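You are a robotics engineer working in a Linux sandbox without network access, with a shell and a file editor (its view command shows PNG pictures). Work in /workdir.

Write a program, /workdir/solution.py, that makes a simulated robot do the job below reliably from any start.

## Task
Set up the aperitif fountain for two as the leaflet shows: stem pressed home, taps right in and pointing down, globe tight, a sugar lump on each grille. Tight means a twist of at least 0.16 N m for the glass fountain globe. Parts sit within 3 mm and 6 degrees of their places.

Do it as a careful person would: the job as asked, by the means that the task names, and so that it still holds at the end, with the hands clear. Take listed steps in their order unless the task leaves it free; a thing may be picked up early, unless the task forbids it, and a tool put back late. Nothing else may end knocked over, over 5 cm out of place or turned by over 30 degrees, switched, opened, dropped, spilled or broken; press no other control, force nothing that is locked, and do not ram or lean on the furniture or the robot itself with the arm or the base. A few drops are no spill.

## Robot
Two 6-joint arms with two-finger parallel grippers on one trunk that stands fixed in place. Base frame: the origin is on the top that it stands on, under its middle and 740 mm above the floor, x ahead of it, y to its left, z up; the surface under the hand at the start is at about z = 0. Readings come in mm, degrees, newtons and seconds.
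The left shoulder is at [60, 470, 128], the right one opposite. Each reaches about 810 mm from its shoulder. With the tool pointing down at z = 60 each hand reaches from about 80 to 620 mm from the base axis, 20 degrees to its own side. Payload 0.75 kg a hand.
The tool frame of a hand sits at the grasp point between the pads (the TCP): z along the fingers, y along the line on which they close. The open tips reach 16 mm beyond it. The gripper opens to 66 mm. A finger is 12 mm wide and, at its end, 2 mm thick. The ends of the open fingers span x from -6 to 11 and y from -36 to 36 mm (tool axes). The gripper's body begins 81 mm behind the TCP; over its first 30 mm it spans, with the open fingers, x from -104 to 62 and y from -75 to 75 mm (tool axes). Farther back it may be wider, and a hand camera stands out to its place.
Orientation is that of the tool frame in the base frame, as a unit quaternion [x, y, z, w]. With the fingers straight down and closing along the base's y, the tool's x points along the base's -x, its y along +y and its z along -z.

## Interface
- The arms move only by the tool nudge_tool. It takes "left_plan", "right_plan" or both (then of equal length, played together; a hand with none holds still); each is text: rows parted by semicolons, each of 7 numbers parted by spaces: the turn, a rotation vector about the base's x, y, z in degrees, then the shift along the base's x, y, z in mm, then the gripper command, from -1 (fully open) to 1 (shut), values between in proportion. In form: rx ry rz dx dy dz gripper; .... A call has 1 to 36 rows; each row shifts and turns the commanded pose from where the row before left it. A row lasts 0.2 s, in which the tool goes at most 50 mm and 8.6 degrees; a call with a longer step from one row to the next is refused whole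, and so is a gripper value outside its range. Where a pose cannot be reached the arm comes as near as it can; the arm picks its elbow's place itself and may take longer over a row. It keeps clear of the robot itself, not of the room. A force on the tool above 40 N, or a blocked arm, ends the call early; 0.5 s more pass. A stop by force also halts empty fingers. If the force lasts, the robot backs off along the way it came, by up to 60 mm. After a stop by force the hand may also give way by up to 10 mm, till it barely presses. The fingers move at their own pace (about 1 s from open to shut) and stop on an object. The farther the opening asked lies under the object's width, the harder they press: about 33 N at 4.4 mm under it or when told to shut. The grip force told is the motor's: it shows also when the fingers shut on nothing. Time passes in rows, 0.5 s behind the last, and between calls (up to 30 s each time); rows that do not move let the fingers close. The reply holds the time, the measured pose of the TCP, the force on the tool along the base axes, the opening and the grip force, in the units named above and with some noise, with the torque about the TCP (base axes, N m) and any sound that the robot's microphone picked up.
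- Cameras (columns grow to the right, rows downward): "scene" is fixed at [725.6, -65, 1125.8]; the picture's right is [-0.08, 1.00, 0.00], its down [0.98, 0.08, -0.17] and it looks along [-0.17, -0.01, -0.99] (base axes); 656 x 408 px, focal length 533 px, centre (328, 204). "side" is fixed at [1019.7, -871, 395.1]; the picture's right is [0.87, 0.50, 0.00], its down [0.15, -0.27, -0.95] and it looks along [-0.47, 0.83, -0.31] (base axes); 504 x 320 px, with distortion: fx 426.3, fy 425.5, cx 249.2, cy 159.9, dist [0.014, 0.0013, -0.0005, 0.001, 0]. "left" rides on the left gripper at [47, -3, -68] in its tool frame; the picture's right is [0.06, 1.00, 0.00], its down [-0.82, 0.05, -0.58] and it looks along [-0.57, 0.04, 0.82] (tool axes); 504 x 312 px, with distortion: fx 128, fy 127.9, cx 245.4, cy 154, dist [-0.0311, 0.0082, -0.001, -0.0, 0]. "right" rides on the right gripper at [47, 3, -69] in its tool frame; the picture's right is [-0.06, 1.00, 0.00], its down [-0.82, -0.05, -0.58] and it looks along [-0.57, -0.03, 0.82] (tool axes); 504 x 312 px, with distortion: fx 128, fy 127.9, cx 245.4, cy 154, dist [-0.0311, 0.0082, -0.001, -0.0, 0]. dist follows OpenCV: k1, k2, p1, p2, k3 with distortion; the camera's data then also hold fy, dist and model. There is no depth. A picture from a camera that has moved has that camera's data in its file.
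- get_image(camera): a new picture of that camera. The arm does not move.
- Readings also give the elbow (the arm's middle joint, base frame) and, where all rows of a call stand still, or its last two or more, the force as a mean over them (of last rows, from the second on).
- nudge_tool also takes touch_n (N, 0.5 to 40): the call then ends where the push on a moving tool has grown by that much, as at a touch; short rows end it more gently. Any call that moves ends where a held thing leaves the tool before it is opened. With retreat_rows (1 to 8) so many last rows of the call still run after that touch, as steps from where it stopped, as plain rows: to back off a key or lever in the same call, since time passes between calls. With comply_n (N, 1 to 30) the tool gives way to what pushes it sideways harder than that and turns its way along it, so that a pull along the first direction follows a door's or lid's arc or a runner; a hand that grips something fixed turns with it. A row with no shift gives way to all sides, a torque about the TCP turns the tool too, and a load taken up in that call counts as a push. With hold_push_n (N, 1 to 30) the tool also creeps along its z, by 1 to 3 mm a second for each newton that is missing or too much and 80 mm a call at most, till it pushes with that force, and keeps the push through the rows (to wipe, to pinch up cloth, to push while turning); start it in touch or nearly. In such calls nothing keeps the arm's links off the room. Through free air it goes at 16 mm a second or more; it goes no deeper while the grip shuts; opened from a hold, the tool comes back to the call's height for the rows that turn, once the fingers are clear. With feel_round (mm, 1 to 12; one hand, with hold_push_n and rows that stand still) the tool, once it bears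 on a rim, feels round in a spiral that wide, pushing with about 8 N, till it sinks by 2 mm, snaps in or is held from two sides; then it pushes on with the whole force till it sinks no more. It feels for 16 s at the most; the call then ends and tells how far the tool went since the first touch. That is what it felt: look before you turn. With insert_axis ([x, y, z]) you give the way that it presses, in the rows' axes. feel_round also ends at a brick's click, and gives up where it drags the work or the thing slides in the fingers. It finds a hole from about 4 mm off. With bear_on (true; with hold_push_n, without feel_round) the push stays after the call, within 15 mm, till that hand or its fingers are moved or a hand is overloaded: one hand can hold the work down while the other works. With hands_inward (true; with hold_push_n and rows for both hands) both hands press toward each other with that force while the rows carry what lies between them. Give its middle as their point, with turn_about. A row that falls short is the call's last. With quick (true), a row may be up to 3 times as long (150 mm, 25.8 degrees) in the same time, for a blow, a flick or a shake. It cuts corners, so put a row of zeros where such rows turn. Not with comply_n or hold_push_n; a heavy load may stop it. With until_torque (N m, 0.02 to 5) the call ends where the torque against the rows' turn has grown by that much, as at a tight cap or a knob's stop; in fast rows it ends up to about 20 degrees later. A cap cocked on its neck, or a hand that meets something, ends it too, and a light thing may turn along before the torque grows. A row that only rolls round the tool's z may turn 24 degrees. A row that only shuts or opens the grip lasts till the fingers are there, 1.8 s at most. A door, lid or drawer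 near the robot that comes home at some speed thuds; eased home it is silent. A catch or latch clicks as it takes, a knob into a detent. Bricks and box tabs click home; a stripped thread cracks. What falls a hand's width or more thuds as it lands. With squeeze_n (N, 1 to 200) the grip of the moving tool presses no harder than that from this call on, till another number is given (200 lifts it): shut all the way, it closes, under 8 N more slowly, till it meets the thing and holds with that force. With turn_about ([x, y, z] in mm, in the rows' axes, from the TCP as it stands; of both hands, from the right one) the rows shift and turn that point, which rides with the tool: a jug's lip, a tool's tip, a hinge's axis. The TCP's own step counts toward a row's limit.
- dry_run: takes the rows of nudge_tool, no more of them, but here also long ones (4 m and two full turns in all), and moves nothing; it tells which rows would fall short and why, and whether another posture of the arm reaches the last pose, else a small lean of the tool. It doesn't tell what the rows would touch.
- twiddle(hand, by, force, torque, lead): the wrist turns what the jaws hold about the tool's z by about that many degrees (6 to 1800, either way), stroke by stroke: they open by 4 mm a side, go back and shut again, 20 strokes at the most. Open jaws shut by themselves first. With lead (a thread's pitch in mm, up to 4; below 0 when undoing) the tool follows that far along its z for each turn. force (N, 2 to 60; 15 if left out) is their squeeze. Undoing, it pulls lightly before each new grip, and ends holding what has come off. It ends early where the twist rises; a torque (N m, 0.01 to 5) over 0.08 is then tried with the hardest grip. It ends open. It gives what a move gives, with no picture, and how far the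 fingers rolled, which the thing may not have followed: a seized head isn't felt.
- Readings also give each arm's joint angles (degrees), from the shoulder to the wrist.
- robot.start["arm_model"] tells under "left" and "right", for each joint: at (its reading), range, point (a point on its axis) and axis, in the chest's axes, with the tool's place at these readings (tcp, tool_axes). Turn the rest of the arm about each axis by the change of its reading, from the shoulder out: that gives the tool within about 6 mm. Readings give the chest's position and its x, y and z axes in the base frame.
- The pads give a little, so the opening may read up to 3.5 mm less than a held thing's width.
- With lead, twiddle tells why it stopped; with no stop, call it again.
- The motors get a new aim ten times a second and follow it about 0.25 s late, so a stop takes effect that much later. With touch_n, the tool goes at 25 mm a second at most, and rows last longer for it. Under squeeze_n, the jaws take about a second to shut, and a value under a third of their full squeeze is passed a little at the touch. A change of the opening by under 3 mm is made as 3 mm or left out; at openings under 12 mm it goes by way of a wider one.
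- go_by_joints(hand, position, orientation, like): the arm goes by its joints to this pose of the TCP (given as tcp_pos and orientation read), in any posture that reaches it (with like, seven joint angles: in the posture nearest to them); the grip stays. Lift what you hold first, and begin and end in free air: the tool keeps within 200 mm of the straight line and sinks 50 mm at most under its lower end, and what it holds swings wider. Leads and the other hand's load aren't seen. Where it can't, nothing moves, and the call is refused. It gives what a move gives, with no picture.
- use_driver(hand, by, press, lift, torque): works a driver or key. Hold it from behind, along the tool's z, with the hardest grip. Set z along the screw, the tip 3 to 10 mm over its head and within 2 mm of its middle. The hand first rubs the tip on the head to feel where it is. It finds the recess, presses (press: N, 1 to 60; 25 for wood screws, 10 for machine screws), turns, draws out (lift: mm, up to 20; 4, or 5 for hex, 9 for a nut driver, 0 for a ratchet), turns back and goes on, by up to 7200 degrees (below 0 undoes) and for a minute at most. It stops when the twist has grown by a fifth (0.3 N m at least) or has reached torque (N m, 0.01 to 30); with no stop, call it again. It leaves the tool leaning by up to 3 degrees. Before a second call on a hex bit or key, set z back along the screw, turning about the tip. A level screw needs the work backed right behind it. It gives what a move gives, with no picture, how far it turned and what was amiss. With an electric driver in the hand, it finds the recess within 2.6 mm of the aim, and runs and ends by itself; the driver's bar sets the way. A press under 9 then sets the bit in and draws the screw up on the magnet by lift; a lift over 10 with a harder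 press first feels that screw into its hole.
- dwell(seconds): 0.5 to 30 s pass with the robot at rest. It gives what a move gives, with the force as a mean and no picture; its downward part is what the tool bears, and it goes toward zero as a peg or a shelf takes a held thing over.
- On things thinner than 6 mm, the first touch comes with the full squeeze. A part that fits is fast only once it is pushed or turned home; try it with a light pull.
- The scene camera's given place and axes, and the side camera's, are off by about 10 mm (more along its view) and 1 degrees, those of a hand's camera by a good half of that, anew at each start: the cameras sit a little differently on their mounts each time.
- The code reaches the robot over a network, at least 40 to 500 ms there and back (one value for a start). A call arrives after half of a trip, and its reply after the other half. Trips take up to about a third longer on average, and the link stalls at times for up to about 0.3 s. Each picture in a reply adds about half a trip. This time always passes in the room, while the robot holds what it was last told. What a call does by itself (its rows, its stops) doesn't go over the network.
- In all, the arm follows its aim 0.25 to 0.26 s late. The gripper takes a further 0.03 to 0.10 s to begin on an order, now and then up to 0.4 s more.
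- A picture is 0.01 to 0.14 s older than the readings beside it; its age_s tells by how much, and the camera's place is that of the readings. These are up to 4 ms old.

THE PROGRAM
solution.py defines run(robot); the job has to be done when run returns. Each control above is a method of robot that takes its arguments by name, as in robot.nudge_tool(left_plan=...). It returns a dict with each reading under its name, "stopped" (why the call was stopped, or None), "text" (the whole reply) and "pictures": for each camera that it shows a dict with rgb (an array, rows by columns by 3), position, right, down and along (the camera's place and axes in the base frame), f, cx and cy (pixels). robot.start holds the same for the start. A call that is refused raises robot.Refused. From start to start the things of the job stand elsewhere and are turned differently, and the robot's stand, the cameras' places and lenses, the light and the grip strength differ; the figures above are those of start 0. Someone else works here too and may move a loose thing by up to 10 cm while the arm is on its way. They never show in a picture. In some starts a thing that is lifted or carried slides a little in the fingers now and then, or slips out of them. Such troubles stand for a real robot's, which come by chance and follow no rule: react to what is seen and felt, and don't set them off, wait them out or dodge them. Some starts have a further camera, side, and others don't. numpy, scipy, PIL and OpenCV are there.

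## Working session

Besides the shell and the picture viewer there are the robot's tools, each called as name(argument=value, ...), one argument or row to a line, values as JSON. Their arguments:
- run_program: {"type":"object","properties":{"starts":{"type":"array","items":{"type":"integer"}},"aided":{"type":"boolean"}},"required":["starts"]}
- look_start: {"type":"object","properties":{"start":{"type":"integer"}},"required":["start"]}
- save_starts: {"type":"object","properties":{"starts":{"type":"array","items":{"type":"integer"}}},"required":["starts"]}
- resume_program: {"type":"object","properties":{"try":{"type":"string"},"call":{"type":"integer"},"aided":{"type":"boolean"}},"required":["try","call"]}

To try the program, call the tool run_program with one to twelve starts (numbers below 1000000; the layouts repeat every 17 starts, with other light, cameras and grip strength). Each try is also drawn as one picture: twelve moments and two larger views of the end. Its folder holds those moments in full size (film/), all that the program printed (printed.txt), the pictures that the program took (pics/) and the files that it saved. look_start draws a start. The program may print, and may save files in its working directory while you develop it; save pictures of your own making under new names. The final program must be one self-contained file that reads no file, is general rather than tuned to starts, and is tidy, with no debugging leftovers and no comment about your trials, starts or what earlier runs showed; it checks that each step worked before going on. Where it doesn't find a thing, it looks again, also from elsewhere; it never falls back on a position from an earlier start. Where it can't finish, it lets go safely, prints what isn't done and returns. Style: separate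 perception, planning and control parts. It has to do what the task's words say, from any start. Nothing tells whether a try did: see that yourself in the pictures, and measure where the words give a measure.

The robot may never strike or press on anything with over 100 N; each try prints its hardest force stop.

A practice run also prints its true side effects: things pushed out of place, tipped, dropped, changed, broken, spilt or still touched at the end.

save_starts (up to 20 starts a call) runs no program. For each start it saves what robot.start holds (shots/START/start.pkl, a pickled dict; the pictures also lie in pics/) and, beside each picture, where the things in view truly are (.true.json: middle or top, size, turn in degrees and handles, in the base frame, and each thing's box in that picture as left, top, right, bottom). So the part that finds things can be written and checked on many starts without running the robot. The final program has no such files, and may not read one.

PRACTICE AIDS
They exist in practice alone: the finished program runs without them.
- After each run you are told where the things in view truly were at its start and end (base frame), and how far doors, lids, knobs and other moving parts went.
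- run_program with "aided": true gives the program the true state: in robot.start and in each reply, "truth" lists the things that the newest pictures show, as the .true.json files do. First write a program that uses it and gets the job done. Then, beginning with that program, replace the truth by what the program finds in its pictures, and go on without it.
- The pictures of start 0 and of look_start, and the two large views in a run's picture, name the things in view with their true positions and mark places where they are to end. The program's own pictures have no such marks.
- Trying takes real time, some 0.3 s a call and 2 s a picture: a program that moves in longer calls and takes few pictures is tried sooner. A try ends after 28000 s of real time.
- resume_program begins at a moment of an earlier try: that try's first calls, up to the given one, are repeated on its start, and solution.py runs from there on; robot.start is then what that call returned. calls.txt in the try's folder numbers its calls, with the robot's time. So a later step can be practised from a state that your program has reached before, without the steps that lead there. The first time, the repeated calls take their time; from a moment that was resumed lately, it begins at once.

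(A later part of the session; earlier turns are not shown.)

View /workdir/ends056.png

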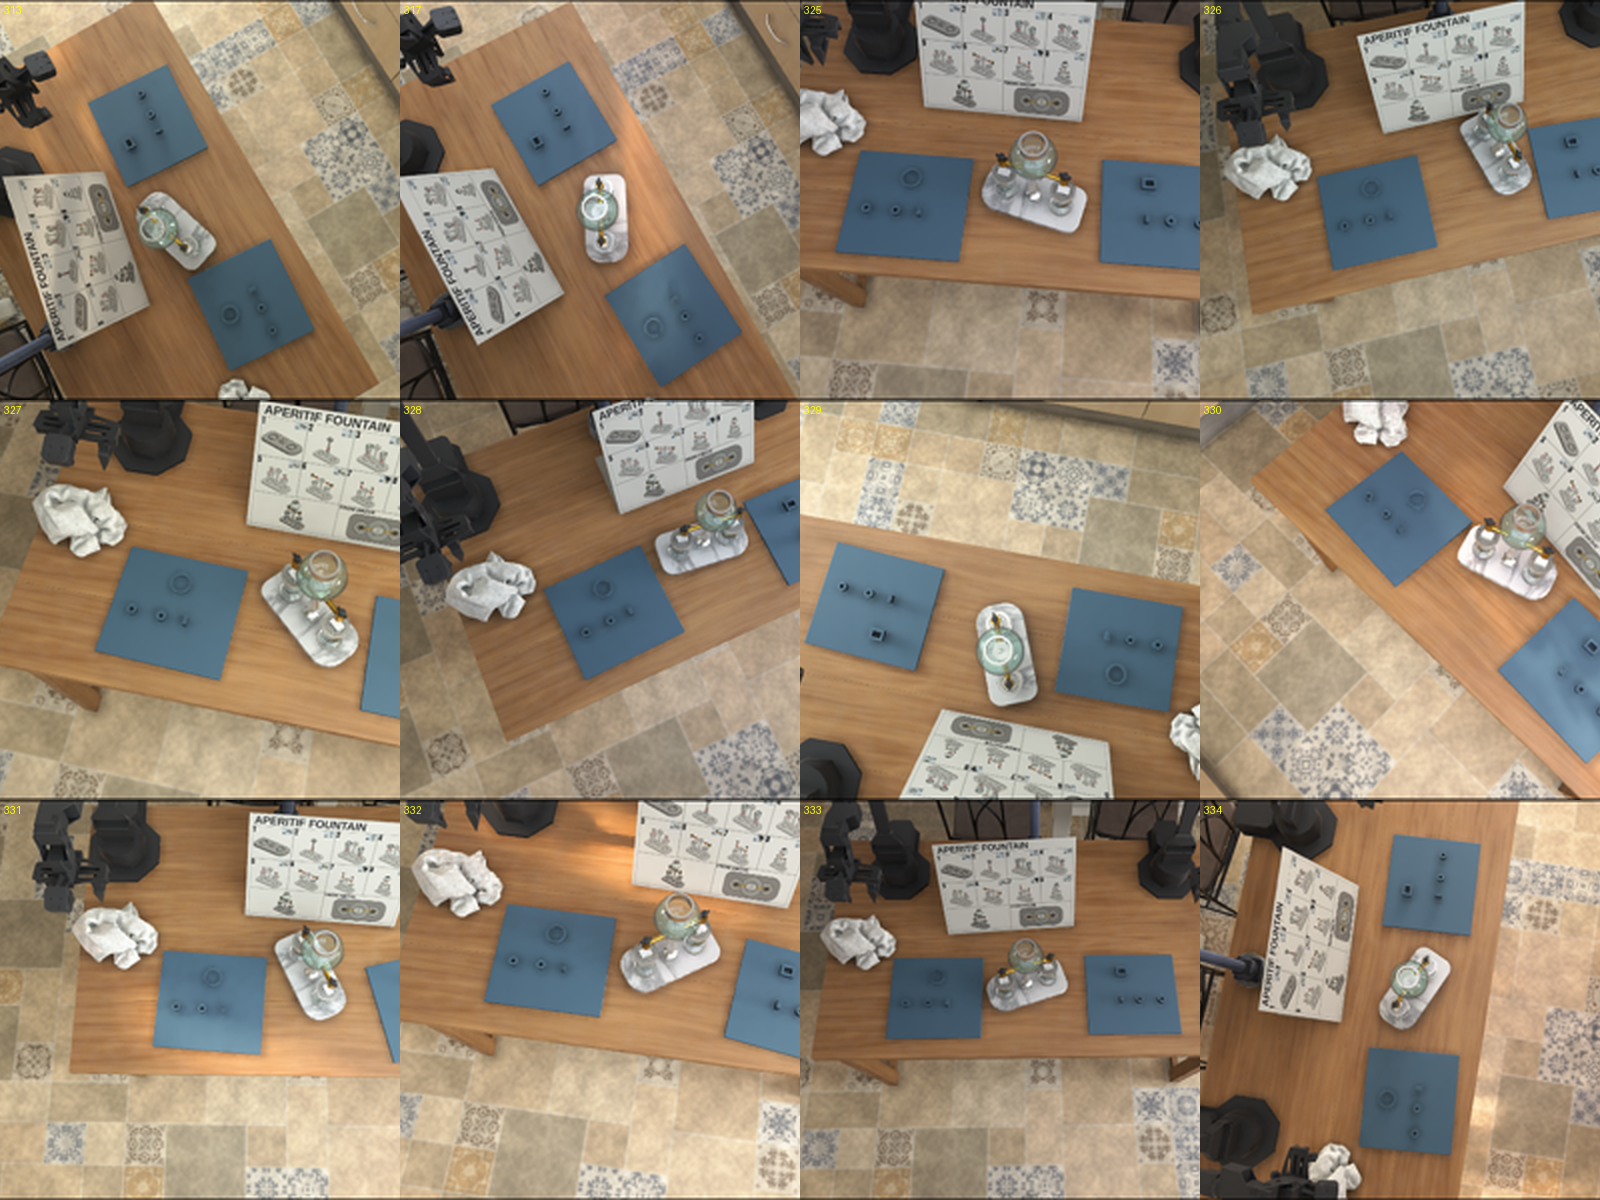

